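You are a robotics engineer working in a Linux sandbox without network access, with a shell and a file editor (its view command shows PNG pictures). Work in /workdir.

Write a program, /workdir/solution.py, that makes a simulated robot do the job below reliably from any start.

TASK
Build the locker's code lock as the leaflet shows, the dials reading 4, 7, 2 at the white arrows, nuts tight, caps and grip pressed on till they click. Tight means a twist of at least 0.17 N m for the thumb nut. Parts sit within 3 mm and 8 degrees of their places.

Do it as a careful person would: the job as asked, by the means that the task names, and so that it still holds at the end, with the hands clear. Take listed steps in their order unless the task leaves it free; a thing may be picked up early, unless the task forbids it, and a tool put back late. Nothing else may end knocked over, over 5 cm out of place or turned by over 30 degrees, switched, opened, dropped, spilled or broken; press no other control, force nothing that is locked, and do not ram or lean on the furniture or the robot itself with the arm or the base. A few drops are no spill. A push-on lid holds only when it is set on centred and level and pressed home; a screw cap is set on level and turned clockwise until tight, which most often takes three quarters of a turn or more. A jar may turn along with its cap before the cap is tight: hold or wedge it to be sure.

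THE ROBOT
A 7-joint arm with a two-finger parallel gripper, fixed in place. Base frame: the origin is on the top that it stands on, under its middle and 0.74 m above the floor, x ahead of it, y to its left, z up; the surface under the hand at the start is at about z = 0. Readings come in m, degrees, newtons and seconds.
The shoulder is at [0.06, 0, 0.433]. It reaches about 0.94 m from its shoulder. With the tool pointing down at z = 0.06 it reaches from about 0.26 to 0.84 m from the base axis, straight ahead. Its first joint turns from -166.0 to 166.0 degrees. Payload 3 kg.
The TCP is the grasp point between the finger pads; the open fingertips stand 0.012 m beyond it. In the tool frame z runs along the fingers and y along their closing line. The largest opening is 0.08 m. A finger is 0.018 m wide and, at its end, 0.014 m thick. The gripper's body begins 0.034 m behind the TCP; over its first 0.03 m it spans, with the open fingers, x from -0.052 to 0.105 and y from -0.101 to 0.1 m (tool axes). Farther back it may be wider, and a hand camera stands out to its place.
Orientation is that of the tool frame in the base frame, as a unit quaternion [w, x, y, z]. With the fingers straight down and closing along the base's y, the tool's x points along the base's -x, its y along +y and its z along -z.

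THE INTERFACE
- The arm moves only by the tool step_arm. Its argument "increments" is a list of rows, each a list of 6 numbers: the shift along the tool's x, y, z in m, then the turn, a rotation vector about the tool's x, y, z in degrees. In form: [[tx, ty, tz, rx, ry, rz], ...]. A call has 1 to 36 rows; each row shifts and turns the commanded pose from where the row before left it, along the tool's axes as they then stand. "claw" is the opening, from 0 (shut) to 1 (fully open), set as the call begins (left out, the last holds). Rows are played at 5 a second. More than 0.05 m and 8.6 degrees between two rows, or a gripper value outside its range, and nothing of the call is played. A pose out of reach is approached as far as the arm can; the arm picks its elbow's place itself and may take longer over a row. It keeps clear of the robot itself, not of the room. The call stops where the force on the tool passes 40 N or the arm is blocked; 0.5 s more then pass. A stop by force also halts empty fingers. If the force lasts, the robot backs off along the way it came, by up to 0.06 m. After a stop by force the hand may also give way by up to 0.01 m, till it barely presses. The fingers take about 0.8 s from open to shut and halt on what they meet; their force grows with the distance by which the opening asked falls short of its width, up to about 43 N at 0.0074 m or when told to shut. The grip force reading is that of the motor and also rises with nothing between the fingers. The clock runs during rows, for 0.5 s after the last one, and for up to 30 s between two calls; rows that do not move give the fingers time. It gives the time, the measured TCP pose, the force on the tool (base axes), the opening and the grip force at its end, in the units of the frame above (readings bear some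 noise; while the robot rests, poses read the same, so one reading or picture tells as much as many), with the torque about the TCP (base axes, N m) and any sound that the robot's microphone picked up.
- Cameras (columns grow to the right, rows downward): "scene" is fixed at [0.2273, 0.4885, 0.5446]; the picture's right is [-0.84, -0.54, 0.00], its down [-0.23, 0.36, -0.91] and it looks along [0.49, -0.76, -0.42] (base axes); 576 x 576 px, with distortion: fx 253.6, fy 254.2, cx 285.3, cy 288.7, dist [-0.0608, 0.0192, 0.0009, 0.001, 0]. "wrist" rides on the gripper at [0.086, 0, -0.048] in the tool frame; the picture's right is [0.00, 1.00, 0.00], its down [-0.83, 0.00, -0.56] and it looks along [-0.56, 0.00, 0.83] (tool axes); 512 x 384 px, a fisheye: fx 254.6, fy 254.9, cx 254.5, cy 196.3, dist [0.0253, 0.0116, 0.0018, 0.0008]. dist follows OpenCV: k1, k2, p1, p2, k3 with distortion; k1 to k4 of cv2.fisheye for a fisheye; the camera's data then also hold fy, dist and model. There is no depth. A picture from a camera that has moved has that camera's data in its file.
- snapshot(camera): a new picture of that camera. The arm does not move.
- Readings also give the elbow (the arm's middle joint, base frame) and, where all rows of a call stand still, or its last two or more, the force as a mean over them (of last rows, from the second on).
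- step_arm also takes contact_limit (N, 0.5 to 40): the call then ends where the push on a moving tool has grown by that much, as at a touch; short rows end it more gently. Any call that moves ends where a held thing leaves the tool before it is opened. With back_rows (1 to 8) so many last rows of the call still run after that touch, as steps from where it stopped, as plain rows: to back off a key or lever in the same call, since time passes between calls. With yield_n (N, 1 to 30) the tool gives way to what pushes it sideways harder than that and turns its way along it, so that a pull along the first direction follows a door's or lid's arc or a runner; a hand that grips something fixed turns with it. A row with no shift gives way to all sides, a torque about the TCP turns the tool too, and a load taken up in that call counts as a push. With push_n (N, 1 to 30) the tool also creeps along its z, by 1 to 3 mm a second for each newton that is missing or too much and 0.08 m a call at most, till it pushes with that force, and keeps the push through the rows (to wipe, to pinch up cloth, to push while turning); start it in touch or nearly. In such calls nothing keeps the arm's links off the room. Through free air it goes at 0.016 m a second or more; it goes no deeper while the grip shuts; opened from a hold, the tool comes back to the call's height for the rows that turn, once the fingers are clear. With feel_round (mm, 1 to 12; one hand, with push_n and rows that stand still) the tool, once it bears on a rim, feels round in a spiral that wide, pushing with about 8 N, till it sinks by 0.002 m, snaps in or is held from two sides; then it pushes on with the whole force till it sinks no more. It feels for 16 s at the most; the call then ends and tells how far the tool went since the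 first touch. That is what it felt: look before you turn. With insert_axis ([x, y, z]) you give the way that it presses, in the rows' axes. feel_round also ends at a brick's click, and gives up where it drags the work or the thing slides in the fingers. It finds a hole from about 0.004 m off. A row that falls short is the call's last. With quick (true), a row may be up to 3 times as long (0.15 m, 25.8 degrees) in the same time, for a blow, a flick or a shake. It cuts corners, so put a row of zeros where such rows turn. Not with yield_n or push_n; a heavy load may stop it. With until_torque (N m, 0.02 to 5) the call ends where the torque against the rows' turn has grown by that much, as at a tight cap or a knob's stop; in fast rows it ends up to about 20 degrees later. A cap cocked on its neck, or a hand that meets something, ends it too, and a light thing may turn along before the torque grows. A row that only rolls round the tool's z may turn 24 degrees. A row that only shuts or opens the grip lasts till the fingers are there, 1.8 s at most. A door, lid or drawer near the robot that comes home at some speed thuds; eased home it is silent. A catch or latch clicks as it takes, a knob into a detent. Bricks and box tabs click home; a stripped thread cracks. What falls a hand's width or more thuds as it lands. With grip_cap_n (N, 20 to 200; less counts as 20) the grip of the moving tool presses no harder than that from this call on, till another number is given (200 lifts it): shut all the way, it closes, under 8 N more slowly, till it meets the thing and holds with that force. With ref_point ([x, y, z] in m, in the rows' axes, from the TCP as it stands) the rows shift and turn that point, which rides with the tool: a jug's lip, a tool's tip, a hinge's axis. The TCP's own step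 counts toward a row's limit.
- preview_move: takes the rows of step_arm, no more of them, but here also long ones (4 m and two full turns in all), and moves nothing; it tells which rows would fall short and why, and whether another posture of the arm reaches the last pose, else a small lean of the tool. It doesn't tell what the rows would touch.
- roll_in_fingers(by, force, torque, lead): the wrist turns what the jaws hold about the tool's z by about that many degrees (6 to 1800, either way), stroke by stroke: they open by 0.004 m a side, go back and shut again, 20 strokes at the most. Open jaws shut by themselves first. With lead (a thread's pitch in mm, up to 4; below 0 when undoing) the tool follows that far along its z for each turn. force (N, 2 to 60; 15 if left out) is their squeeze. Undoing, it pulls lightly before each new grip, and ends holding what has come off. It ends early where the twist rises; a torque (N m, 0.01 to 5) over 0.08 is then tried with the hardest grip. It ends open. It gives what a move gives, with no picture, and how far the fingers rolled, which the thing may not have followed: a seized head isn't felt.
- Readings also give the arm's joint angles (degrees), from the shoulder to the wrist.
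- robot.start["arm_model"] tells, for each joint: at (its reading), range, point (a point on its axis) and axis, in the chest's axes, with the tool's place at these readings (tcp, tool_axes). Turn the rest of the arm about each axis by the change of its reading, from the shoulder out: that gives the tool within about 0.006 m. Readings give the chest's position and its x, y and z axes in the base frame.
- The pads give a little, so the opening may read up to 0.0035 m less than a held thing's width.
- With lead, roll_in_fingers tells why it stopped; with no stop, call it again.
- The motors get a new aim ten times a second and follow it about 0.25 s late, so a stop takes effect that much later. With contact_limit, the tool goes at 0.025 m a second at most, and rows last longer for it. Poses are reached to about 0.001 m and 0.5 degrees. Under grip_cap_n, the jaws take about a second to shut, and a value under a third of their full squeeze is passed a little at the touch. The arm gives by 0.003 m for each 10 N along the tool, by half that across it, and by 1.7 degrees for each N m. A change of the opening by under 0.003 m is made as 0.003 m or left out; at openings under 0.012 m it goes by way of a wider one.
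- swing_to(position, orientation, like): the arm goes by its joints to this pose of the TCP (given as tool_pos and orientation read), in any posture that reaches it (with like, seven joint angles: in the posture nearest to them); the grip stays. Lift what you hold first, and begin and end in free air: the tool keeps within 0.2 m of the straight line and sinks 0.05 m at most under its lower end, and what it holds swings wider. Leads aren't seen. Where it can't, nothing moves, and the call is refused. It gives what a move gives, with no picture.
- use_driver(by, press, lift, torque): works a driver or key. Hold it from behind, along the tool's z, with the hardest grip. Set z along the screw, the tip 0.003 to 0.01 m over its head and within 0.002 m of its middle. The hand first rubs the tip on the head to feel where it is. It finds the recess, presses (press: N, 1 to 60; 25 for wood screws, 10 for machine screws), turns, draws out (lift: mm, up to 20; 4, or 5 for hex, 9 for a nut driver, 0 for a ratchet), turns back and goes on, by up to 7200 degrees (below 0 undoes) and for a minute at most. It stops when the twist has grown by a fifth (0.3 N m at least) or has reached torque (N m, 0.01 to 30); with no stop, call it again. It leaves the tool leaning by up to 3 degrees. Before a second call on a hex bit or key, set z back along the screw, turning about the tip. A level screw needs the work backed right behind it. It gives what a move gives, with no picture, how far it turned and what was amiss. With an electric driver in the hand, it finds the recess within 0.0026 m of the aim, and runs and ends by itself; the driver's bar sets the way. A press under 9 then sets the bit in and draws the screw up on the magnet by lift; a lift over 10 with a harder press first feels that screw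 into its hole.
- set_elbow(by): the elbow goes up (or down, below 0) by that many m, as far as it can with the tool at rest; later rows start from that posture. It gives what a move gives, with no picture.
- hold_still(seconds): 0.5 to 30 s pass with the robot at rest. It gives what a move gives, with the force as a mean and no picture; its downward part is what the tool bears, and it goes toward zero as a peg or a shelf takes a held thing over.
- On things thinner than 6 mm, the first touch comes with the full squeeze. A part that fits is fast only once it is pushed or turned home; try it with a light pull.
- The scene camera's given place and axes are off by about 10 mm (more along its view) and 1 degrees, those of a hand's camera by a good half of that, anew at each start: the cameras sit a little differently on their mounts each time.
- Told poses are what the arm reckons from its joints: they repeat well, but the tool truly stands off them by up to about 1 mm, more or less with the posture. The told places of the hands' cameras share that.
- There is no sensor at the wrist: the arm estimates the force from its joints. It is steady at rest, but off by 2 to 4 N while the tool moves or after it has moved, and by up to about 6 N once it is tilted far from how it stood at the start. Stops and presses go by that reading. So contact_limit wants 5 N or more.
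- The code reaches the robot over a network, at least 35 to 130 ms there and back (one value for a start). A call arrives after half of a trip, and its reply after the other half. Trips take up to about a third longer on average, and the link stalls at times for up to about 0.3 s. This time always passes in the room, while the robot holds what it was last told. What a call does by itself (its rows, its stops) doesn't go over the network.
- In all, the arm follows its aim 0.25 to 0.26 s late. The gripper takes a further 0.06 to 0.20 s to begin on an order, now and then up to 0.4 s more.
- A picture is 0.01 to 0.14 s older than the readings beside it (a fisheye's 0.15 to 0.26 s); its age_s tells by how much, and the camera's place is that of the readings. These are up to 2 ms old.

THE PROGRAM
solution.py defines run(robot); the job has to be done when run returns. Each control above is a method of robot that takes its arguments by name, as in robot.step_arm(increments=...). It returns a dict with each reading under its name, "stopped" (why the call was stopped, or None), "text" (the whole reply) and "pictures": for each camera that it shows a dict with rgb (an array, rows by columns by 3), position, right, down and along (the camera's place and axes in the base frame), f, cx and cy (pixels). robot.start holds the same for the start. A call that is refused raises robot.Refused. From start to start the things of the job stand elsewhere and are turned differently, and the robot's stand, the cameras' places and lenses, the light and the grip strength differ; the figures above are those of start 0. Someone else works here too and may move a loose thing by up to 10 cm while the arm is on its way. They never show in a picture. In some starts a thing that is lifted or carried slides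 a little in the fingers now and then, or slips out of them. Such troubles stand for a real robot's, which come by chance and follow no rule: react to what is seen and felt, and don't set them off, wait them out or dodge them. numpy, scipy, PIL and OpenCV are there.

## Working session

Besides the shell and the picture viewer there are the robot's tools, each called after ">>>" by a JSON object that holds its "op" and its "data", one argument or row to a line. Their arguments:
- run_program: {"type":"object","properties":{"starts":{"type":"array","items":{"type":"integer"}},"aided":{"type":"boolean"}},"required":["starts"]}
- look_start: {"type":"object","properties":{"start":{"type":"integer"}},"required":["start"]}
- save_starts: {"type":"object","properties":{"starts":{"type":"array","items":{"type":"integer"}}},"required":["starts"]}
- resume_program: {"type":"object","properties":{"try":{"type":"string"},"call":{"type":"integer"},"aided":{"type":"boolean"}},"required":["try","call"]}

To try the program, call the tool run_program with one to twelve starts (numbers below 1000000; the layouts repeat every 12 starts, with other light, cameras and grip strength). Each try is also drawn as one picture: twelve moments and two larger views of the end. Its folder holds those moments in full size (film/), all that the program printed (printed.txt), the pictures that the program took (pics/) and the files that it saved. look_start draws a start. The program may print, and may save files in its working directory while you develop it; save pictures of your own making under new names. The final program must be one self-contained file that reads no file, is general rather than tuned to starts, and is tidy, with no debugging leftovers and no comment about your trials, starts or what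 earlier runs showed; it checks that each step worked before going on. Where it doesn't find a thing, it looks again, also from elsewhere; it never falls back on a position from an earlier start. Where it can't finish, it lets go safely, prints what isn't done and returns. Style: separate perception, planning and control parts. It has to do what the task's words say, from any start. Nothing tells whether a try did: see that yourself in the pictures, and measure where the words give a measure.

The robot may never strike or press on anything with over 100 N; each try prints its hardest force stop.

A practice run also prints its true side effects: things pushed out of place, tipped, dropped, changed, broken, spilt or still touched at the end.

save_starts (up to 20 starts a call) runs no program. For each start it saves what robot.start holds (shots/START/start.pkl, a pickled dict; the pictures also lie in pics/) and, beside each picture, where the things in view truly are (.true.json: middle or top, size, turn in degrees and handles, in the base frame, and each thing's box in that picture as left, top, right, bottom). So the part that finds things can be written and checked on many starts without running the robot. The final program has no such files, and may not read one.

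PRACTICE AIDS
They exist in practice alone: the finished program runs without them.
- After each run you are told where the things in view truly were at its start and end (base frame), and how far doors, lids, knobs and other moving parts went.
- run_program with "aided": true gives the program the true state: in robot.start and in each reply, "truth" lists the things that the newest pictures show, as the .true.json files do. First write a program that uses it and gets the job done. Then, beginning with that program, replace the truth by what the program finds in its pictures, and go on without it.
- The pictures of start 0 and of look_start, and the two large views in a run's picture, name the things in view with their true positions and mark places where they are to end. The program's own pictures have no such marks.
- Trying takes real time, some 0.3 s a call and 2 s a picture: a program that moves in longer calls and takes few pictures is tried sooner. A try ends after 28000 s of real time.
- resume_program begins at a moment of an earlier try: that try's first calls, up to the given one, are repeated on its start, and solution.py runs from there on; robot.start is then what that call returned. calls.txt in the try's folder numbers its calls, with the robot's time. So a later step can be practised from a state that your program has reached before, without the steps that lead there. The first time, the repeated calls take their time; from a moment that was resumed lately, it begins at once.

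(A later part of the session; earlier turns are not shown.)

```bash
cd /workdir && cat build.sh && wc -l src/*.py dev/*.py && cat src/a_geometry.py src/b_models.py
```

```text
#!/bin/bash
# build.sh [extra dev file]
cd /workdir; cat src/[a-z]_*.py $@ > solution.py
   210 src/a_geometry.py
   176 src/b_models.py
   470 src/c_perception.py
   271 src/d_planning.py
    93 src/e_arm.py
   317 src/f_job.py
    46 dev/base.py
    27 dev/cam.py
    39 dev/e1.py
   127 dev/fit.py
    96 dev/log.py
    32 dev/off.py
   166 dev/p1.py
    21 dev/plan.py
     5 dev/show.py
     9 dev/sum.py
    14 dev/x1.py
    39 dev/x2.py
     8 dev/x3.py
    23 dev/x4.py
    23 dev/x5.py
    27 dev/x6.py
    29 dev/x7.py
    16 dev/x8.py
    34 dev/x9.py
  2318 total
"""Builds the locker's code lock as its leaflet shows.

Lengths are in mm and angles in degrees; a pose is a 4 x 4 matrix. The door's frame has its
origin under the door's middle, on the work board, x along the row of dials and -y towards
the bolt's tongue. A part's frame has its origin in the middle of its underside.
"""
import itertools

import cv2
import numpy as np
from scipy.spatial.transform import Rotation

CODE = (4, 7, 2)


class Setback(Exception):
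    """Something did not go as planned."""


# ============================================================================ geometry

inverse = np.linalg.inv
length = np.linalg.norm


def shift(x=0.0, y=0.0, z=0.0):
    pose = np.eye(4)
    pose[:3, 3] = x, y, z
    return pose


def turn(x=0.0, y=0.0, z=0.0):
    pose = np.eye(4)
    pose[:3, :3] = cv2.Rodrigues(np.radians([x, y, z]).astype(float))[0]
    return pose


def twist(values):
    """The pose for a shift followed by a rotation vector."""
    return shift(*values[:3]) @ turn(*values[3:])


def untwist(pose):
    return np.r_[pose[:3, 3], Rotation.from_matrix(pose[:3, :3]).as_rotvec(degrees=True)]


def carry(pose, points):
    return np.asarray(points, float) @ pose[:3, :3].T + pose[:3, 3]


def wrap(angle, period=360.0):
    return (angle + period / 2) % period - period / 2


def yaw_of(pose):
    return np.degrees(np.arctan2(pose[1, 0], pose[0, 0]))


def tilt_of(pose):
    return np.degrees(np.arccos(np.clip(pose[2, 2], -1, 1)))


def levelled(pose):
    return shift(*pose[:3, 3]) @ turn(z=yaw_of(pose))


def circle(radius, z=0.0, count=24, start=0.0, end=360.0):
    angles = np.radians(start + (end - start) * (np.arange(count) + 0.5) / count)
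    return np.c_[radius * np.cos(angles), radius * np.sin(angles), np.full(count, z)]


def grid(x0, x1, y0, y1, step, z=0.0):
    return np.array([(x, y, z) for x in np.arange(x0, x1 + 1e-6, step) for y in np.arange(y0, y1 + 1e-6, step)])


def rectangle(x0, x1, y0, y1):
    return [(x0, y0), (x1, y0), (x1, y1), (x0, y1), (x0, y0)]


class Shape:
    """A rigid thing: the edges that show in pictures, and the solids that hide and hit."""

    def __init__(self, spacing=1.2):
        self.spacing = spacing
        self.points = np.zeros((0, 3))
        self.tangents = np.zeros((0, 3))
        self.faces = np.zeros((0, 2, 3))
        self.sharp = np.zeros(0, bool)
        self.blocks = []
        self.barrels = []

    def _add(self, points, tangents, one_face, other_face, sharp):
        faces = np.stack([np.broadcast_to(face, points.shape) for face in (one_face, other_face)], 1)
        self.points = np.vstack([self.points, points])
        self.tangents = np.vstack([self.tangents, np.broadcast_to(tangents, points.shape)])
        self.faces = np.vstack([self.faces, faces])
        self.sharp = np.r_[self.sharp, [sharp] * len(points)]

    def _between(self, start, end):
        start, end = np.array(start, float), np.array(end, float)
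        span = length(end - start)
        count = max(1, round(span / self.spacing))
        margin = min(0.8 / span, 0.3)
        along = margin + (1 - 2 * margin) * (np.arange(count)[:, None] + 0.5) / count
        return start + (end - start) * along, (end - start) / span

    def line(self, corners, face):
        """Edges in a face whose outward normal is given."""
        for start, end in zip(corners[:-1], corners[1:]):
            self._add(*self._between(start, end), face, face, True)
        return self

    def outline(self, corners, z, bottom=None, sharp=True):
        """The edges of a level face, anticlockwise, and the foot of the walls under it."""
        for start, end in zip(corners[:-1], corners[1:]):
            points, tangent = self._between((*start, z), (*end, z))
            wall = (tangent[1], -tangent[0], 0)
            self._add(points, tangent, wall, (0, 0, 1), sharp)
            if bottom is not None:
                self._add(points + (0, 0, bottom - z), tangent, wall, (0, 0, -1), False)
        return self

    def ring(self, radius, z, at=(0, 0), slopes=((0, 1), (0, 1)), sharp=True, arc=(0, 360)):
        """A circular edge; slopes are the normals (outward, upward) of its two faces."""
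        count = max(12, round(np.radians(arc[1] - arc[0]) * radius / self.spacing))
        outward = circle(1, 0, count, *arc)
        faces = [outward * out + (0, 0, up) for out, up in slopes]
        self._add(outward * radius + (*at, z), np.cross((0, 0, 1), outward), *faces, sharp)
        return self

    def barrel(self, radius, bottom, top, chamfer=0.0, at=(0, 0), arc=(0, 360)):
        """An upright cylinder with a chamfered top."""
        self.barrels.append((*at, radius, bottom, top - chamfer))
        self.ring(radius, bottom, at, ((1, 0), (0, -1)), False, arc)
        if chamfer:
            self.ring(radius, top - chamfer, at, ((1, 0), (1, 1)), False, arc)
            return self.ring(radius - chamfer, top, at, ((1, 1), (0, 1)), False, arc)
        return self.ring(radius, top, at, ((1, 0), (0, 1)), True, arc)

    def block(self, x0, x1, y0, y1, z0, z1):
        self.blocks.append((np.array([x0, y0, z0], float), np.array([x1, y1, z1], float)))
        return self

    def edges(self, eye):
        """Points and directions of the edges that show from the eye."""
        facing = np.einsum('nfk,nk->nf', self.faces, eye - self.points) > 0
        shown = np.where(self.sharp, facing.any(1), facing[:, 0] != facing[:, 1])
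        points, tangents = [self.points[shown]], [self.tangents[shown]]
        for x, y, radius, bottom, top in self.barrels:
            distance = np.hypot(eye[0] - x, eye[1] - y)
            if distance < 2 * radius:
                continue
            for side in (-1, 1):
                angle = np.arctan2(eye[1] - y, eye[0] - x) + side * np.arccos(radius / distance)
                foot = x + radius * np.cos(angle), y + radius * np.sin(angle)
                line, tangent = self._between((*foot, bottom), (*foot, top))
                points.append(line)
                tangents.append(np.broadcast_to(tangent, line.shape))
        points, tangents = np.vstack(points), np.vstack(tangents)
        seen = ~self.hides(eye, points, -0.3)
        return points[seen], tangents[seen]

    def hides(self, eye, points, grow):
        """Which points lie behind the solids, grown by a margin, as seen from the eye."""
        rays = eye - points
        rays = np.where(np.abs(rays) < 1e-9, 1e-9, rays)
        hidden = np.zeros(len(points), bool)
        for low, high in self.blocks:
            one, other = (low - grow - points) / rays, (high + grow - points) / rays
            enter, leave = np.minimum(one, other).max(1), np.maximum(one, other).min(1)
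            hidden |= np.maximum(enter, 0) < np.minimum(leave, 1)
        for x, y, radius, bottom, top in self.barrels:
            offsets = points[:, :2] - (x, y)
            a = (rays[:, :2] ** 2).sum(1)
            b = (offsets * rays[:, :2]).sum(1)
            root = np.sqrt(np.maximum(b * b - a * ((offsets ** 2).sum(1) - (radius + grow) ** 2), 0))
            one, other = (bottom - grow - points[:, 2]) / rays[:, 2], (top + grow - points[:, 2]) / rays[:, 2]
            enter = np.maximum((-b - root) / a, np.minimum(one, other))
            leave = np.minimum((-b + root) / a, np.maximum(one, other))
            hidden |= np.maximum(enter, 0) < np.minimum(leave, 1)
        return hidden

    def distance(self, points):
        """How far each point lies outside the solids (below zero: inside)."""
        nearest = np.full(len(points), np.inf)
        beyond = [np.maximum(low - points, points - high) for low, high in self.blocks]
        for x, y, radius, bottom, top in self.barrels:
            beyond.append(np.c_[np.hypot(points[:, 0] - x, points[:, 1] - y) - radius,
                                np.maximum(bottom - points[:, 2], points[:, 2] - top)])
        for gaps in beyond:
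            nearest = np.minimum(nearest, length(np.maximum(gaps, 0), axis=1) + np.minimum(gaps.max(1), 0))
        return nearest

    def tops(self, spacing):
        """Points along the upper edges of the solids, and more thinly over their upper faces."""
        def steps(low, high, step):
            return np.linspace(low, high, 1 + int(np.ceil((high - low) / step)))

        points = [circle(radius * share, top, max(8, int(6 * radius * share / spacing))) + (x, y, 0)
                  for x, y, radius, _, top in self.barrels for share in (1.0, 0.5)]
        for (x0, y0, _), (x1, y1, top) in self.blocks:
            for xs, ys in ((steps(x0, x1, spacing), (y0, y1)), ((x0, x1), steps(y0, y1, spacing)),
                           (steps(x0, x1, 3 * spacing), steps(y0, y1, 3 * spacing))):
                points.append(list(itertools.product(xs, ys, [top])))
        return np.vstack(points)

    def corners(self):
        return np.array([corner for low, high in self.blocks for corner in itertools.product(*zip(low, high))])


# ============================================================================ the things

CASE_FLOOR, CASE_TOP, COVER_TOP, STUD_TOP, HUB_TOP, PIN_TOP = 17.0, 29.5, 37.5, 49.0, 50.0, 60.0
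PINS = [(-50.0, 2.0), (0.0, 2.0), (50.0, 2.0)]
STUDS = [(-96.0, -7.0), (96.0, -7.0)]
POST = (25.0, 8.7)
POST_TOP, POST_SHOULDER = 33.0, 22.5
BOARD, BOARD_TOP = (-420.0, 420.0, -135.0, 195.0), 12.0
FINGER_TIP, FINGER_HALF_WIDTH, FULL_OPENING = 12.0, 9.0, 80.0


def door_shape():
    shape = Shape(3.0).block(-129, 129, -74, 74, 0, 13.5)
    shape.outline(rectangle(-129.8, 129.8, -74.7, 74.7), 12.6, bottom=0, sharp=False)
    shape.outline(rectangle(-45, 45, 41, 59), 14.3)
    shape.outline([(-13, -37), (-13, -34), (-84, -34), (-84, 20), (84, 20), (84, -34), (13, -34),
                   (13, -37), (108, -37), (108, 23), (-108, 23), (-108, -37), (-13, -37)], CASE_TOP)
    shape.line([(x, y, CASE_FLOOR) for x, y in rectangle(-84, 84, -34, 20)[1:]], (0, 0, 1))
    shape.block(-108, 108, -37, 23, 13.5, CASE_FLOOR)
    for wall in ((-108, -13, -37, -34), (13, 108, -37, -34), (-108, 108, 20, 23),
                 (-108, -84, -37, 23), (84, 108, -37, 23)):
        shape.block(*wall, CASE_FLOOR, CASE_TOP)
    for pin in PINS:
        shape.barrel(3, CASE_FLOOR, PIN_TOP, 1, pin)
    for stud in STUDS:
        shape.barrel(3, CASE_TOP, STUD_TOP, 1, stud)
    return shape


def bolt_shape():
    shape = Shape(1.6).block(-66, 66, 3.7, 13.7, 0, 9).block(-12, 12, -24, 3.7, 0, 9)
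    shape.outline([(-12, 3.7), (-12, -24), (12, -24), (12, 3.7), (66, 3.7), (66, 13.7), (-66, 13.7),
                   (-66, 3.7), (-12, 3.7)], 9, bottom=0)
    for x, _ in PINS:
        shape.block(x - 3, x + 3, 13.7, 23.6, 0, 7)
        shape.outline([(x + 3, 14.5), (x + 3, 23.6), (x - 3, 23.6), (x - 3, 14.5)], 7)
    return shape.barrel(5, 9, POST_SHOULDER, 0, POST).barrel(3.5, POST_SHOULDER, POST_TOP, 1, POST)


def wheel_shape():
    shape = Shape().barrel(17, 0, 7, arc=(-75, 255)).barrel(7, 7, 33, 0.8).ring(3.25, 33)
    shape.outline([(-4.1, -16.5), (-4.1, -10), (4.1, -10), (4.1, -16.5)], 7)
    return shape.block(-1.2, 1.2, -9.1, 9.1, 7, 31)


def cover_shape():
    shape = Shape(2.2).block(-108, 108, -29, 29, 0, 8)
    shape.outline(rectangle(-108, 108, -29, 29), 8, bottom=0).outline(rectangle(19, 31, -26, -11), 8)
    for x, _ in PINS:
        shape.ring(10, 8, (x, 10))
        shape.outline([(x - 4.8, -23.2), (x + 4.8, -23.2), (x, -11.8), (x - 4.8, -23.2)], 8)
    for x, _ in STUDS:
        shape.ring(3.4, 8, (x, 1))
    return shape


def dial_shape():
    shape = Shape().barrel(21.1, 0.8, 12, 0.8)
    for digit in range(10):
        slot = carry(turn(z=36 * digit), [(-1.6, -7.3, 12), (-1.6, -9.9, 12), (1.6, -9.9, 12), (1.6, -7.3, 12)])
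        shape.line(slot, (0, 0, 1))
    return shape


def finger_shape(opening):
    """The fingers in the tool's frame, with the edges of the pads that face the camera."""
    shape = Shape()
    for side in (-1, 1):
        inner, back, outer = (side * (opening / 2 + depth) for depth in (0.0, 9.3, 14.3))
        shape.line([(9, inner, 9.4), (9, outer, 9.4), (9, outer, -6)], (1, 0, 0))
        shape.line([(9, back, 8), (9, back, -6)], (1, 0, 0))
        for near, far, top, bottom in ((0, 14, -8.5, 9.1), (9, 20, -16, -8), (12, 26, -36, -16)):
            shape.block(-9, 8.8, *sorted((side * (opening / 2 + near), side * (opening / 2 + far))), top, bottom)
    return shape


def hand_shape(opening):
    """The room that the hand takes up, in the tool's frame."""
    shape = Shape()
    for side in (-1, 1):
        for near, far, top, bottom in ((0, 14.5, -6, FINGER_TIP), (3, 21, -14, -6), (8, 29, -34, -14)):
            shape.block(-FINGER_HALF_WIDTH, FINGER_HALF_WIDTH,
                        *sorted((side * (opening / 2 + near), side * (opening / 2 + far))), top, bottom)
    shape.block(-20, 20, -95, 95, -42, -34).block(-24, 24, -101, 101, -60, -42).block(-32, 32, -103, 103, -100, -60)
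    shape.block(-53, -30, -20, 20, -88, -45).block(72, 112, -15, 15, -85, -38).block(30, 80, -8, 8, -112, -65)
    return shape.barrel(55, -260, -100)


class Kind:
    """One kind of thing.

    It is found by its level face at the height face, lying at one of the heights rests, when
    the share least of its edges shows and its lightness, redness and blueness lie within tints.
    The jaws close across width, on one of the places grasp_at, with their tips at the height
    tips and the hand at one of the headings and leans. A part without headings is round.
    """

    def __init__(self, name, shape, face, least=0.5, tints=(), rests=(0.0,),
                 width=0.0, tips=0.0, grasp_at=((0, 0),), headings=(), leans=(0,), proud=0.0):
        self.name, self.shape, self.face, self.least, self.tints, self.rests = name, shape, face, least, tints, rests
        self.width, self.tips, self.grasp_at, self.headings, self.leans = width, tips, grasp_at, headings, leans
        self.proud, self.round = proud, not headings
        self.lowest_tips = min(tips, 2.5) if self.round else tips
        self.tops = shape.tops(4.0)
        self.foot = self.tops * (1, 1, 0)
        self.height = self.tops[:, 2].max()
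        self.radius = length(self.tops[:, :2], axis=1).max()
        self.long = self.radius > 50
        cells = grid(-self.radius, self.radius, -self.radius, self.radius, 6.0 if self.long else 2.0, face)
        self.swatch = cells[shape.distance(cells - (0, 0, face - 3)) < -2]


DOOR = Kind('door', door_shape(), 13.5)
COVER = Kind('cover', cover_shape(), 8, 0.7, ((0, 1.1), (0.7, 1.15), (0.85, 1.5)), (8.0, 0.0),
             58, 0.8, ((0, 0), (-20, 0), (20, 0)), (0, 180), (0, 8, 16))
BOLT = Kind('bolt', bolt_shape(), 9, 0.58, ((0.3, 2.4), (0.5, 1.15), (0.9, 1.8)), (6.0, 0.0),
            10, 13.7, (POST,), range(0, 360, 15), (0, 8, 16))
DIAL = Kind('dial', dial_shape(), 11.7, 0.52, ((0.7, 2.0), (0.86, 1.06), (1.0, 1.3)), (0.0,),
            42, 1.5, ((0, 0),), range(0, 360, 6))
WHEEL = Kind('wheel', wheel_shape(), 7, 0.52, ((0.25, 1.5), (0.85, 1.6), (0.0, 0.92)), (0.0,),
             14, 16, ((0, 0),), (75, 90, 105, 255, 270, 285))
NUT = Kind('thumb nut', Shape().barrel(12.2, 1, 13, 1).ring(3.15, 13), 13, 0.45,
           ((0.4, 2.4), (0.5, 1.15), (0.9, 1.8)), (0.0,), 24, 1.5, proud=7.2)
CAP = Kind('cap', Shape().barrel(10.05, 1.2, 12.8, 1.3), 12.8, 0.7, ((0, 0.85), (0.88, 1.12), (0.98, 1.3)), (0.0,), 20, 2.0, proud=2.0)
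GRIP = Kind('grip', Shape().barrel(7.95, 1.2, 17.2, 1.3), 17.2, 0.7, ((0.3, 1.3), (1.15, 9.0), (0.92, 1.4)), (0.0,), 16, 9.7, proud=2.0)
KINDS = (COVER, BOLT, WHEEL, DIAL, NUT, CAP, GRIP)
BATTENS = {BOLT: Kind('battens', Shape().block(-60, 60, -46, 22, 0, 6), 6),
           COVER: Kind('battens', Shape().block(-80, 80, -37, 37, 0, 8), 8)}


class Part:
    """A thing of a kind and its pose in the base frame."""

    def __init__(self, kind, pose):
        self.kind, self.pose = kind, pose

    @property
    def place(self):
        return self.pose[:3, 3]

    def overlaps(self, other):
        """Whether the two things take up the same ground."""
        for one, two in ((self, other), (other, self)):
            points = carry(inverse(one.pose) @ two.pose, two.kind.swatch) * (1, 1, 0) + (0, 0, 3)
            if (one.kind.shape.distance(points) < -1).mean() > 0.1:
                return True
        return False


class Step:
    """A step of the leaflet: a part of a kind goes to its seat on the door, entering at a height."""

    def __init__(self, name, kind, seat, entry):
        self.name, self.kind, self.seat = name, kind, seat
        self.rise = entry - seat[2, 3]

    def fulfilled(self, pose):
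        """Whether a part at this pose in the door's frame sits in its place."""
        error = untwist(inverse(self.seat) @ pose)
        return length(error[:3]) < (1.5 if self.kind.round else 2.7) and abs(error[5]) < 7


BOLT_SEAT = shift(0, -35, CASE_FLOOR)
SIDES = ('left', 'middle', 'right')
STEPS = [
    Step('the bolt', BOLT, BOLT_SEAT, CASE_TOP),
    *(Step(f'the {side} wheel', WHEEL, shift(*pin, CASE_FLOOR), PIN_TOP) for side, pin in zip(SIDES, PINS)),
    Step('the cover', COVER, shift(0, -8, CASE_TOP), HUB_TOP),
    *(Step(f'the {side} nut', NUT, shift(*stud, COVER_TOP), STUD_TOP) for side, stud in zip(SIDES[::2], STUDS)),
    *(Step(f'the {side} dial', DIAL, shift(*pin, COVER_TOP) @ turn(z=-36 * digit), HUB_TOP)
      for side, pin, digit in zip(SIDES, PINS, CODE)),
    *(Step(f'the {side} cap', CAP, shift(*pin, HUB_TOP + 0.5), PIN_TOP) for side, pin in zip(SIDES, PINS)),
    Step('the grip', GRIP, BOLT_SEAT @ shift(*POST, POST_SHOULDER + 0.5), CASE_FLOOR + POST_TOP),
]
```

```bash
cd /workdir && cat src/c_perception.py
```

```text
# ============================================================================ perception

class Picture:
    """A picture, its lens, and the pose of its camera in the base frame."""

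    def __init__(self, data, opening=None):
        self.data = data
        self.opening = opening
        self.told = shift(*(1000 * np.array(data['position'])))
        self.told[:3, :3] = Rotation.from_matrix(np.c_[data['right'], data['down'], data['along']]).as_matrix()
        self.pose = self.told
        self.tool = None
        self.image = cv2.GaussianBlur(np.float32(data['rgb']), (0, 0), 0.7)
        steps = length(self.image[:, 1:] - self.image[:, :-1], axis=2)
        self.grain = max(float(np.median(steps)), 1.0)

    def project(self, points):
        """Pixels of points that are given in the camera's frame."""
        data, k = self.data, self.data['dist']
        x, y, z = np.moveaxis(points, -1, 0)
        if data['model'] == 'fisheye':
            across = np.maximum(np.hypot(x, y), 1e-9)
            angle = np.arctan2(across, z)
            scale = angle * np.polyval([*k[::-1], 1], angle ** 2) / across
            u, v = x * scale, y * scale
        else:
            x, y = x / np.maximum(z, 1e-3), y / np.maximum(z, 1e-3)
            r2 = np.minimum(x * x + y * y, 9)
            scale = np.polyval([k[4], k[1], k[0], 1], r2)
            u = x * scale + 2 * k[2] * x * y + k[3] * (r2 + 2 * x * x)
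            v = y * scale + 2 * k[3] * x * y + k[2] * (r2 + 2 * y * y)
        return np.stack([data['f'] * u + data['cx'], data['fy'] * v + data['cy']], -1)

    def pixels(self, points):
        """Pixels of points that are given in the base frame."""
        return self.project(carry(inverse(self.pose), points))

    def covers(self, pixels):
        rows, columns = self.image.shape[:2]
        u, v = np.moveaxis(pixels, -1, 0)
        inside = (u > 3) & (u < columns - 4) & (v > 3) & (v < rows - 4)
        if self.data['model'] == 'fisheye':
            inside &= (np.hypot(u - columns / 2, v - rows / 2) < 0.54 * columns) & (v < 0.93 * rows)
        return inside

    def sample(self, pixels):
        pixels = np.clip(pixels, -9, 9999).astype(np.float32)
        return cv2.remap(self.image, pixels[..., 0], pixels[..., 1], cv2.INTER_CUBIC, borderMode=cv2.BORDER_REPLICATE)

    def shows(self, points):
        """Which points of the base frame lie in the picture, clear of the fingers."""
        shown = self.covers(self.pixels(points))
        if self.tool is not None:
            in_tool = inverse(self.tool)
            shown &= ~finger_shape(self.opening).hides(carry(in_tool, self.eye), carry(in_tool, points), 1.5)
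        return shown

    def colours(self, points):
        """The colours at those points of the base frame that show."""
        points = points[self.shows(points)]
        return self.sample(self.pixels(points)[None])[0] if len(points) else np.zeros((0, 3))

    def plan(self, frame, box, step):
        """The picture laid onto a box in the frame's x, y plane, and where that is valid."""
        x, y = np.meshgrid(np.arange(box[0], box[1], step), np.arange(box[2], box[3], step))
        points = carry(frame, np.stack([x, y, np.zeros_like(x)], -1))
        return self.sample(self.pixels(points)), self.shows(points.reshape(-1, 3)).reshape(x.shape)

    def edge_near(self, pixels, normals, window):
        """How far along its normal the likeliest edge lies from each pixel, and how clear it is."""
        offsets = np.arange(-window - 0.75, window + 0.76, 0.25)
        probes = pixels[:, None] + offsets[None, :, None] * normals[:, None]
        sideways = np.c_[-normals[:, 1], normals[:, 0]][:, None]
        profile = sum(self.sample(probes + side * sideways) for side in (-1, 0, 1)) / 3
        slope = length(profile[:, 4:] - profile[:, :-4], axis=2)
        offsets = offsets[3:-3]
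        before, middle, after = slope[:, :-2], slope[:, 1:-1], slope[:, 2:]
        merit = np.where((middle >= before) & (middle > after), np.sqrt(middle), 0) * np.exp(-(offsets / window) ** 2)
        best = np.arange(len(pixels)), merit.argmax(1)
        bend = np.minimum(before[best] - 2 * middle[best] + after[best], -1e-6)
        offset = offsets[best[1]] + 0.25 * np.clip(0.5 * (before[best] - after[best]) / bend, -1, 1)
        clarity = np.clip((middle[best] / self.grain - 1.2) / 3, 0, 1)
        return offset, np.where(merit[best] > 0, clarity, 0)

    @property
    def eye(self):
        return self.pose[:3, 3]


class Sighting:
    """A shape in a picture; placing gives its pose in the camera's frame for the unknowns."""

    def __init__(self, picture, shape, placing, screens=()):
        self.picture, self.shape, self.placing = picture, shape, placing
        self.screens = [(other, inverse(pose) @ picture.pose) for other, pose in screens]

    def match(self, unknowns, window):
        """Pairs the shape's visible edge points with the edges in the picture."""
        pose = self.placing(unknowns)
        points, tangents = self.shape.edges(inverse(pose)[:3, 3])
        in_camera = carry(pose, points)
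        pixels = self.picture.project(in_camera)
        along = self.picture.project(carry(pose, points + 0.1 * tangents)) - pixels
        seen = self.picture.covers(pixels) & (length(along, axis=1) > 0.01)
        for other, camera in self.screens:
            seen &= ~other.hides(camera[:3, 3], carry(camera, in_camera), 0.6)
        self.points = points[seen]
        self.normals = np.c_[-along[seen, 1], along[seen, 0]] / length(along[seen], axis=1)[:, None]
        offsets, self.clarity = np.zeros((2, 0))
        if seen.any():
            offsets, self.clarity = self.picture.edge_near(pixels[seen], self.normals, window)
        self.found = pixels[seen] + offsets[:, None] * self.normals

    def misses(self, unknowns):
        pixels = self.picture.project(carry(self.placing(unknowns), self.points))
        return ((pixels - self.found) * self.normals).sum(1)

    def quality(self, unknowns):
        """The share of the visible edges that the picture bears out."""
        self.match(unknowns, 2.0)
        return float((self.clarity * np.exp(-self.misses(unknowns) ** 2 / 1.2)).sum() / max(len(self.points), 25))


def align(sightings, spreads, windows):
    """The unknowns, expected near zero within their spreads, that lay the shapes on their edges."""
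    spreads = np.array(spreads, float)
    unknowns = np.zeros(len(spreads))
    for window in windows:
        for sighting in sightings:
            sighting.match(unknowns, window)

        def misses(values):
            return np.concatenate([sighting.misses(values) for sighting in sightings])

        now = misses(unknowns)
        slopes = np.stack([(misses(unknowns + nudge) - now) * 1e3 for nudge in np.eye(len(spreads)) * 1e-3], 1)
        trust = np.concatenate([sighting.clarity for sighting in sightings])
        step = np.zeros(len(spreads))
        for _ in range(8):
            weights = trust / (1 + ((now + slopes @ step) / max(0.45, window / 4)) ** 2)
            step = np.linalg.solve(slopes.T @ (slopes * weights[:, None]) + np.diag(spreads ** -2),
                                   -slopes.T @ (weights * now) - unknowns / spreads ** 2)
        unknowns = unknowns + step
    return unknowns


def finger_screen(picture):
    return [(finger_shape(picture.opening), picture.tool)]


def refine(picture, shape, pose, spreads, windows=(4, 3, 2, 1.5, 1.5), screens=(), pivot=None):
    """Fits a shape's pose to a wrist picture; spreads go with the axes of the pivot's frame."""
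    pivot = pose if pivot is None else pivot
    seen_pivot, in_pivot = inverse(picture.pose) @ pivot, inverse(pivot) @ pose
    sighting = Sighting(picture, shape, lambda values: seen_pivot @ twist(values) @ in_pivot,
                        finger_screen(picture) + list(screens))
    unknowns = align([sighting], spreads, windows)
    return pivot @ twist(unknowns) @ in_pivot, sighting.quality(unknowns)


def edge_quality(picture, shape, pose, screens=()):
    seen = inverse(picture.pose) @ pose
    return Sighting(picture, shape, lambda _: seen, finger_screen(picture) + list(screens)).quality(None)


def correlate(image, kernel):
    return cv2.filter2D(image, -1, np.float32(kernel), borderType=cv2.BORDER_CONSTANT)


def peaks(scores, count, spacing, least):
    """Rows and columns of the highest scores that stand apart."""
    scores = scores.copy()
    for _ in range(count):
        row, column = np.unravel_index(scores.argmax(), scores.shape)
        if scores[row, column] < least:
            return
        yield row, column
        cv2.circle(scores, (int(column), int(row)), int(spacing), -1.0, -1)


def search_outline(picture, points, tangents, frame, box, step, yaws, count):
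    """Poses in the frame's plane at which a flat outline matches the picture's edges."""
    reach = int(length(points[:, :2], axis=1).max() / step) + 2
    image, valid = picture.plan(frame, np.array(box) + reach * step * np.array([-1, 1, -1, 1]), step)
    image = cv2.GaussianBlur(image, (0, 0), 0.7)
    dx, dy = (cv2.Sobel(image, -1, *order, scale=1 / 8) for order in ((1, 0), (0, 1)))
    norm = valid / ((dx * dx + dy * dy).sum(2) + (2.0 * picture.grain) ** 2)
    fields = np.float32((dx * dx - dy * dy).sum(2) * norm), np.float32(2 * (dx * dy).sum(2) * norm)
    scores = []
    for yaw in yaws:
        cells = tuple(np.rint(carry(turn(z=yaw), points)[:, 1::-1] / step).astype(int).T + reach)
        doubled = 2 * (np.arctan2(tangents[:, 1], tangents[:, 0]) + np.radians(yaw + 90))
        score = 0
        for field, weights in zip(fields, (np.cos(doubled), np.sin(doubled))):
            kernel = np.zeros((2 * reach + 1,) * 2)
            np.add.at(kernel, cells, weights / len(points))
            score = score + correlate(field, kernel)[reach:-reach, reach:-reach]
        scores.append(score)
    scores = np.array(scores)
    return [frame @ shift(box[0] + column * step, box[2] + row * step) @ turn(z=yaws[scores[:, row, column].argmax()])
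            for row, column in peaks(scores.max(0), count, 10 / step, 0.15)]


def unhidden(picture, points, screens):
    """Which points show in the picture, clear of the fingers and the screens."""
    shown = picture.shows(points)
    for shape, pose in screens:
        shown &= ~shape.hides(carry(inverse(pose), picture.eye), carry(inverse(pose), points), 0.5)
    return shown


def bare_board(picture, board, screens):
    """Points of the work board that show in the picture."""
    points = carry(board, grid(BOARD[0] + 8, BOARD[1], BOARD[2] + 8, BOARD[3], 15))
    return points[unhidden(picture, points, screens)]


def in_view(picture, part, screens):
    """Whether the part shows nearly whole, and from near and high enough to be judged."""
    sight = picture.eye - part.place
    shown = unhidden(picture, carry(part.pose, part.kind.swatch), screens).mean()
    return length(sight) < 380 and sight[2] > 0.66 * length(sight) and shown > 0.85


def coloured_right(picture, part, ground):
    """Whether the part's face has its kind's colour, set against the board's points nearby."""
    apart = length(ground - part.place, axis=1)
    nearby = ground[np.argsort(np.where(apart > min(part.kind.radius, 40) + 8, apart, np.inf))[:80]]
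    face, board = picture.colours(carry(part.pose, part.kind.swatch)), picture.colours(nearby)
    if min(len(face), len(board)) < 10:
        return False
    red, green, blue = (np.median(face, 0) + 1) / (np.median(board, 0) + 1)
    tint = (red + green + blue) / 3, red / green, blue / green
    return all(low <= value <= high for value, (low, high) in zip(tint, part.kind.tints))


def shows_bore(picture, part):
    """Whether the middle of the part's face is much darker than the rest."""
    bore, face = (picture.sample(picture.pixels(carry(part.pose, circle(radius, part.kind.face)))[None])
                  for radius in (1.2, 7.5))
    return bore.mean() < 0.6 * np.median(face)


def looks_right(picture, part, ground):
    return coloured_right(picture, part, ground) and (part.kind is not NUT or shows_bore(picture, part))


def fit_part(picture, part, screens, spreads=(3, 3, 0.05, 0.01, 0.01)):
    """A part's pose fitted to the picture and the fit's quality; a doubtful fit is begun again nearby."""
    spreads = (*spreads, 3 if part.kind.long else 0.001)
    scale = picture.data['f'] / length(picture.eye - part.place)
    windows = (1.5 + 2.5 * scale, 1.5 + 1.5 * scale, 1.5 + 0.7 * scale, 1.5, 1.5)
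    pose, quality = refine(picture, part.kind.shape, part.pose, spreads, windows, screens)
    if 0.36 < quality < part.kind.least + 0.12:
        fits = [refine(picture, part.kind.shape, shift(*offset) @ pose, spreads, windows[2:], screens)
                for offset in circle(2.2, 0, 5)]
        return max((pose, quality), *fits, key=lambda fit: fit[1])
    return pose, quality


def fit_held(picture, kind, held):
    """A part's pose in the tool's frame and the fit's quality. It is where it was gripped unless the picture says it slid."""
    spin = 0.001 if kind.round else 1
    pose, quality = refine(picture, kind.shape, picture.tool @ held, (0.15, 0.15, 0.15, 0.1, 0.2, spin), pivot=picture.tool)
    slides = [np.eye(4)]
    if quality < kind.least:
        slides += [shift(x, 0, z) @ turn(y=pitch) for x, z, pitch in itertools.product((0, -3, 3), (0, 3, 6), (0, -10, 10))]
    slid, better = max((refine(picture, kind.shape, picture.tool @ slide @ held, (1, 0.15, 2, 0.1, 3, spin), pivot=picture.tool)
                        for slide in slides), key=lambda fit: fit[1])
    if better > quality + 0.08:
        pose, quality = slid, better
    return inverse(picture.tool) @ pose, quality


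def guess_long(picture, kind, level, box):
    """Poses on a level at which the outline of a long part's face matches the picture."""
    edges = (abs(kind.shape.points[:, 2] - kind.face) < 1) & (abs(kind.shape.tangents[:, 2]) < 0.1)
    faces = search_outline(picture, kind.shape.points[edges], kind.shape.tangents[edges],
                           level @ shift(z=kind.face), box, 3.0, range(0, 360, 4), 4)
    return [face @ shift(z=-kind.face) for face in faces]


def guess_small(picture, kind, level, box):
    """Poses on a level at which a small part matches the picture, sought tile by tile as it looks there."""
    plane = level @ shift(z=kind.face)
    tile = 0.3 * carry(inverse(plane), picture.eye)[2]
    poses = []
    for middle in grid(box[0] + tile / 2, box[1] + tile / 2, box[2] + tile / 2, box[3] + tile / 2, tile):
        eye = carry(inverse(plane), picture.eye) - middle
        if length(eye[:2]) < 1.3 * eye[2] and picture.shows(carry(plane, middle + circle(tile / 2, 0, 4))).any():
            points, tangents = kind.shape.edges(eye + (0, 0, kind.face))
            starts, ends = (eye + (ray - eye) * (eye[2] / (eye[2] - ray[:, 2:]))
                            for ray in (points - (0, 0, kind.face), points + 0.1 * tangents - (0, 0, kind.face)))
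            poses += search_outline(picture, starts, ends - starts, plane @ shift(*middle),
                                    tile * np.array([-0.5, 0.5, -0.5, 0.5]), 1.2, (0,), 3)
    return [pose @ shift(z=-kind.face) for pose in poses]


def spot_parts(picture, board, box, screens, known=(), kinds=KINDS, levels=None):
    """The parts that stand upright in a box of the board's frame, on their rests or on the levels given."""
    ground, found = bare_board(picture, board, screens), []

    def likely(part):
        x, y, _ = carry(inverse(board), part.place)
        return (box[0] < x < box[1] and box[2] < y < box[3] and in_view(picture, part, screens)
                and not any(map(part.overlaps, found)))

    for group in ((COVER, BOLT, WHEEL, DIAL), (NUT, CAP, GRIP)):
        guesses = [Part(kind, pose) for kind in group if kind in kinds for rest in levels or kind.rests
                   for pose in (guess_long if kind.long else guess_small)(picture, kind, board @ shift(z=rest), box)]
        guesses = [part for part in guesses if likely(part) and coloured_right(picture, part, ground)]
        fits = [(part, *fit_part(picture, part, screens)) for part in (*known, *guesses) if part.kind in group]
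        for guess, pose, quality in sorted(fits, key=lambda fit: -fit[2]):
            part = Part(guess.kind, pose)
            if quality > part.kind.least and (likely(part) or guess in known and not any(map(part.overlaps, found))):
                if guess in known and quality > 0.8 or looks_right(picture, part, ground):
                    found.append(part)
    return found


def spot_door(picture, box):
    """The likeliest pose of the door in a box of the base frame, by its teal plate, with a score."""
    step, reach = 4.0, 44
    image, valid = picture.plan(shift(z=28), box, step)
    red, green, blue = np.moveaxis(image, -1, 0)
    teal = np.float32(np.clip(((green + blue) / 2 - red) / (image.mean(2) + 10) * 4 - 0.4, 0, 1) * valid)
    x, y = np.meshgrid(*[np.arange(-reach, reach + 1) * step] * 2)
    best = (-1.0, None)
    for yaw in range(0, 360, 5):
        u, v, _ = np.moveaxis(carry(turn(z=-yaw), np.stack([x, y, 0 * x], -1)), -1, 0)
        plate, around = (abs(u) < 130) & (abs(v) < 75), (abs(u) < 150) & (abs(v) < 95)
        grey = ((abs(u) < 108) & (abs(v + 7) < 30)) | ((abs(u) < 45) & (abs(v - 50) < 9))
        areas = plate & ~grey, grey, around & ~plate
        scores = correlate(teal, sum(weight * area / area.sum() for weight, area in zip((1, -0.4, -0.8), areas)))
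        row, column = np.unravel_index(scores.argmax(), scores.shape)
        if scores[row, column] > best[0]:
            best = scores[row, column], shift(box[0] + column * step, box[2] + row * step, BOARD_TOP) @ turn(z=yaw)
    return best[1], float(best[0])


def calibrate(pictures, door, mount):
    """The door's pose and the camera's pose in the tool's frame, from views of door and fingers.

    The door is held at the height given until the fingers have been found.
    """
    def mount_at(values):
        return mount @ twist(values[:6])

    def door_at(values):
        return door @ twist([*values[6:9], 0, 0, values[9]])

    for windows, with_fingers, height_spread in (((14, 11, 9, 7, 5, 4, 3), False, 0.01), ((9, 7, 6, 5, 4, 3), True, 0.05),
                                                 ((3, 2, 1.5, 1.5), True, 5)):
        doors, fingers = [], []
        for picture in pictures:
            picture.pose = picture.tool @ mount
            doors.append(Sighting(picture, DOOR.shape,
                                  lambda values, tool=picture.tool: inverse(tool @ mount_at(values)) @ door_at(values),
                                  finger_screen(picture)))
            fingers.append(Sighting(picture, finger_shape(picture.opening), lambda values: inverse(mount_at(values))))
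        unknowns = align(doors + fingers * with_fingers, [5, 5, 5, 1, 1, 1, 10, 10, height_spread, 3], windows)
        quality = min(np.median([sighting.quality(unknowns) for sighting in group]) for group in (doors, fingers))
        door, mount = door_at(unknowns), mount_at(unknowns)
    return door, mount, quality


def dial_face(step):
    """A drawing of the dial's digits, ink as one, as seen from above with y along the rows."""
    size = int(44 / step)
    face = np.zeros((size, size), np.float32)
    for digit in range(10):
        glyph = np.zeros((90, 80), np.uint8)
        cv2.putText(glyph, str(digit), (10, 75), cv2.FONT_HERSHEY_SIMPLEX, 2.6, 255, 9)
        left, top, width, height = cv2.boundingRect(glyph)
        scale = 7.7 / height
        to_dial = turn(z=36 * digit) @ shift(y=-15.6) @ np.diag([scale * 0.92, -scale, 1, 1])
        to_face = shift(22 / step, 22 / step) @ np.diag([1 / step, 1 / step, 1, 1]) @ to_dial
        warp = (to_face @ shift(-left - width / 2, -top - height / 2))[:2, [0, 1, 3]]
        face += cv2.warpAffine(cv2.GaussianBlur(np.float32(glyph) / 255, (0, 0), 4), warp, (size, size))
    return face


def best_turn(seen, shown, model):
    """The turn that lays rings of a model on the rings seen, and by how much it beats any other."""
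    seen = (seen - ((seen * shown).sum(1) / np.maximum(shown.sum(1), 1))[:, None]) * shown
    model = model - model.mean(1, keepdims=True)
    scores = np.fft.irfft(np.fft.rfft(seen) * np.conj(np.fft.rfft(model))).sum(0)
    scores /= length(seen) * length(model) * np.sqrt(shown.mean()) + 1e-6
    best = int(scores.argmax())
    return best, scores[best] - scores[abs(wrap(np.arange(360) - best)) > 25].max()


def face_rings(picture, part, radii, screens=()):
    """Rings of points on a part's face, a degree apart, their colours, and which of them show."""
    rings = np.stack([circle(radius, part.kind.face, 360) for radius in radii])
    points = carry(part.pose, rings)
    shown = unhidden(picture, points.reshape(-1, 3), screens).reshape(rings.shape[:2])
    return rings, picture.sample(picture.pixels(points)), shown


def read_dial(picture, part):
    """The dial's pose turned to match its digits, and by how much that beats any other reading."""
    step = 0.25
    rings, colours, shown = face_rings(picture, part, np.arange(11.5, 20, 0.5))
    cells = np.float32((rings + 22) / step)
    model = cv2.remap(dial_face(step), cells[..., 0], cells[..., 1], cv2.INTER_LINEAR)
    light = colours.mean(2)
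    nearby = cv2.blur(np.tile(light * shown, 3), (45, 99)) / (cv2.blur(np.tile(1.0 * shown, 3), (45, 99)) + 1e-6)
    yaw, margin = best_turn(1 - light / np.maximum(nearby[:, 360:720], 1), shown, model)
    return part.pose @ turn(z=yaw), margin


def find_notch(picture, part):
    """The wheel's pose turned to match its notch, and by how much that beats any other turn."""
    hub = Shape().barrel(8, 8, WHEEL.height), part.pose
    rings, colours, shown = face_rings(picture, part, np.arange(11.5, 15.6, 0.5), [hub])
    yellow = np.log(np.maximum(colours[..., :2].mean(2) - colours[..., 2], 0) + 0.15 * colours.mean())
    notch = 1.0 * ((abs(rings[..., 0]) < 4.1) & (rings[..., 1] < 0))
    yaw, margin = best_turn(-yellow, shown, notch - cv2.blur(notch, (41, 1), borderType=cv2.BORDER_REPLICATE))
    return part.pose @ turn(z=yaw), margin


def orient(picture, part, screens):
    """The pose of a wheel or dial that is seen from above, with its turn, or None if that isn't sure."""
    read, least = (read_dial, 0.06) if part.kind is DIAL else (find_notch, 0.15)
    rough, _ = read(picture, part)
    pose, margin = read(picture, Part(part.kind, fit_part(picture, Part(part.kind, rough), screens)[0]))
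    return pose if margin > least else None


def locate_door(picture, box, screens=()):
    """The door's pose in a wrist picture, sought in a box of the base frame, or None."""
    rough, _ = spot_door(picture, box)
    fits = [refine(picture, DOOR.shape, rough @ turn(z=yaw), (15, 15, 3, 0.5, 0.5, 4), (9, 7, 5, 4, 3, 2, 1.5),
                   [(shape, rough @ turn(z=yaw) @ seat) for shape, seat in screens]) for yaw in (0, 180)]
    pose, quality = max(fits, key=lambda fit: fit[1])
    return shift(*pose[:2, 3], BOARD_TOP) @ turn(z=yaw_of(pose)) if quality > 0.6 else None


class Eyes:
    """Takes pictures, and puts right what the robot tells of its hand camera's place."""

    def __init__(self, robot):
        self.robot = robot
        self.mounts = []
        self.correction = np.eye(4)

    def overview(self):
        return Picture(self.robot.snapshot(camera='scene')['pictures']['scene'])

    def look(self, tool, opening):
        picture = Picture(self.robot.snapshot(camera='wrist')['pictures']['wrist'], opening)
        self.mounts.append(inverse(tool) @ picture.told)
        picture.tool = picture.told @ inverse(np.mean(self.mounts, 0))
        picture.pose = picture.told @ self.correction
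        return picture

    def calibrate(self, pictures, door):
        """Finds the camera's true place from views of the door. Returns the door's pose, or None."""
        told = np.mean(self.mounts, 0)
        for picture in pictures:
            picture.tool = picture.told @ inverse(told)
        for lift in (0, 5, -5, 10, -10):
            pose, mount, quality = calibrate(pictures, shift(z=lift) @ door, told)
            if quality > 0.68:
                self.correction = inverse(told) @ mount
                return pose
        return None
```

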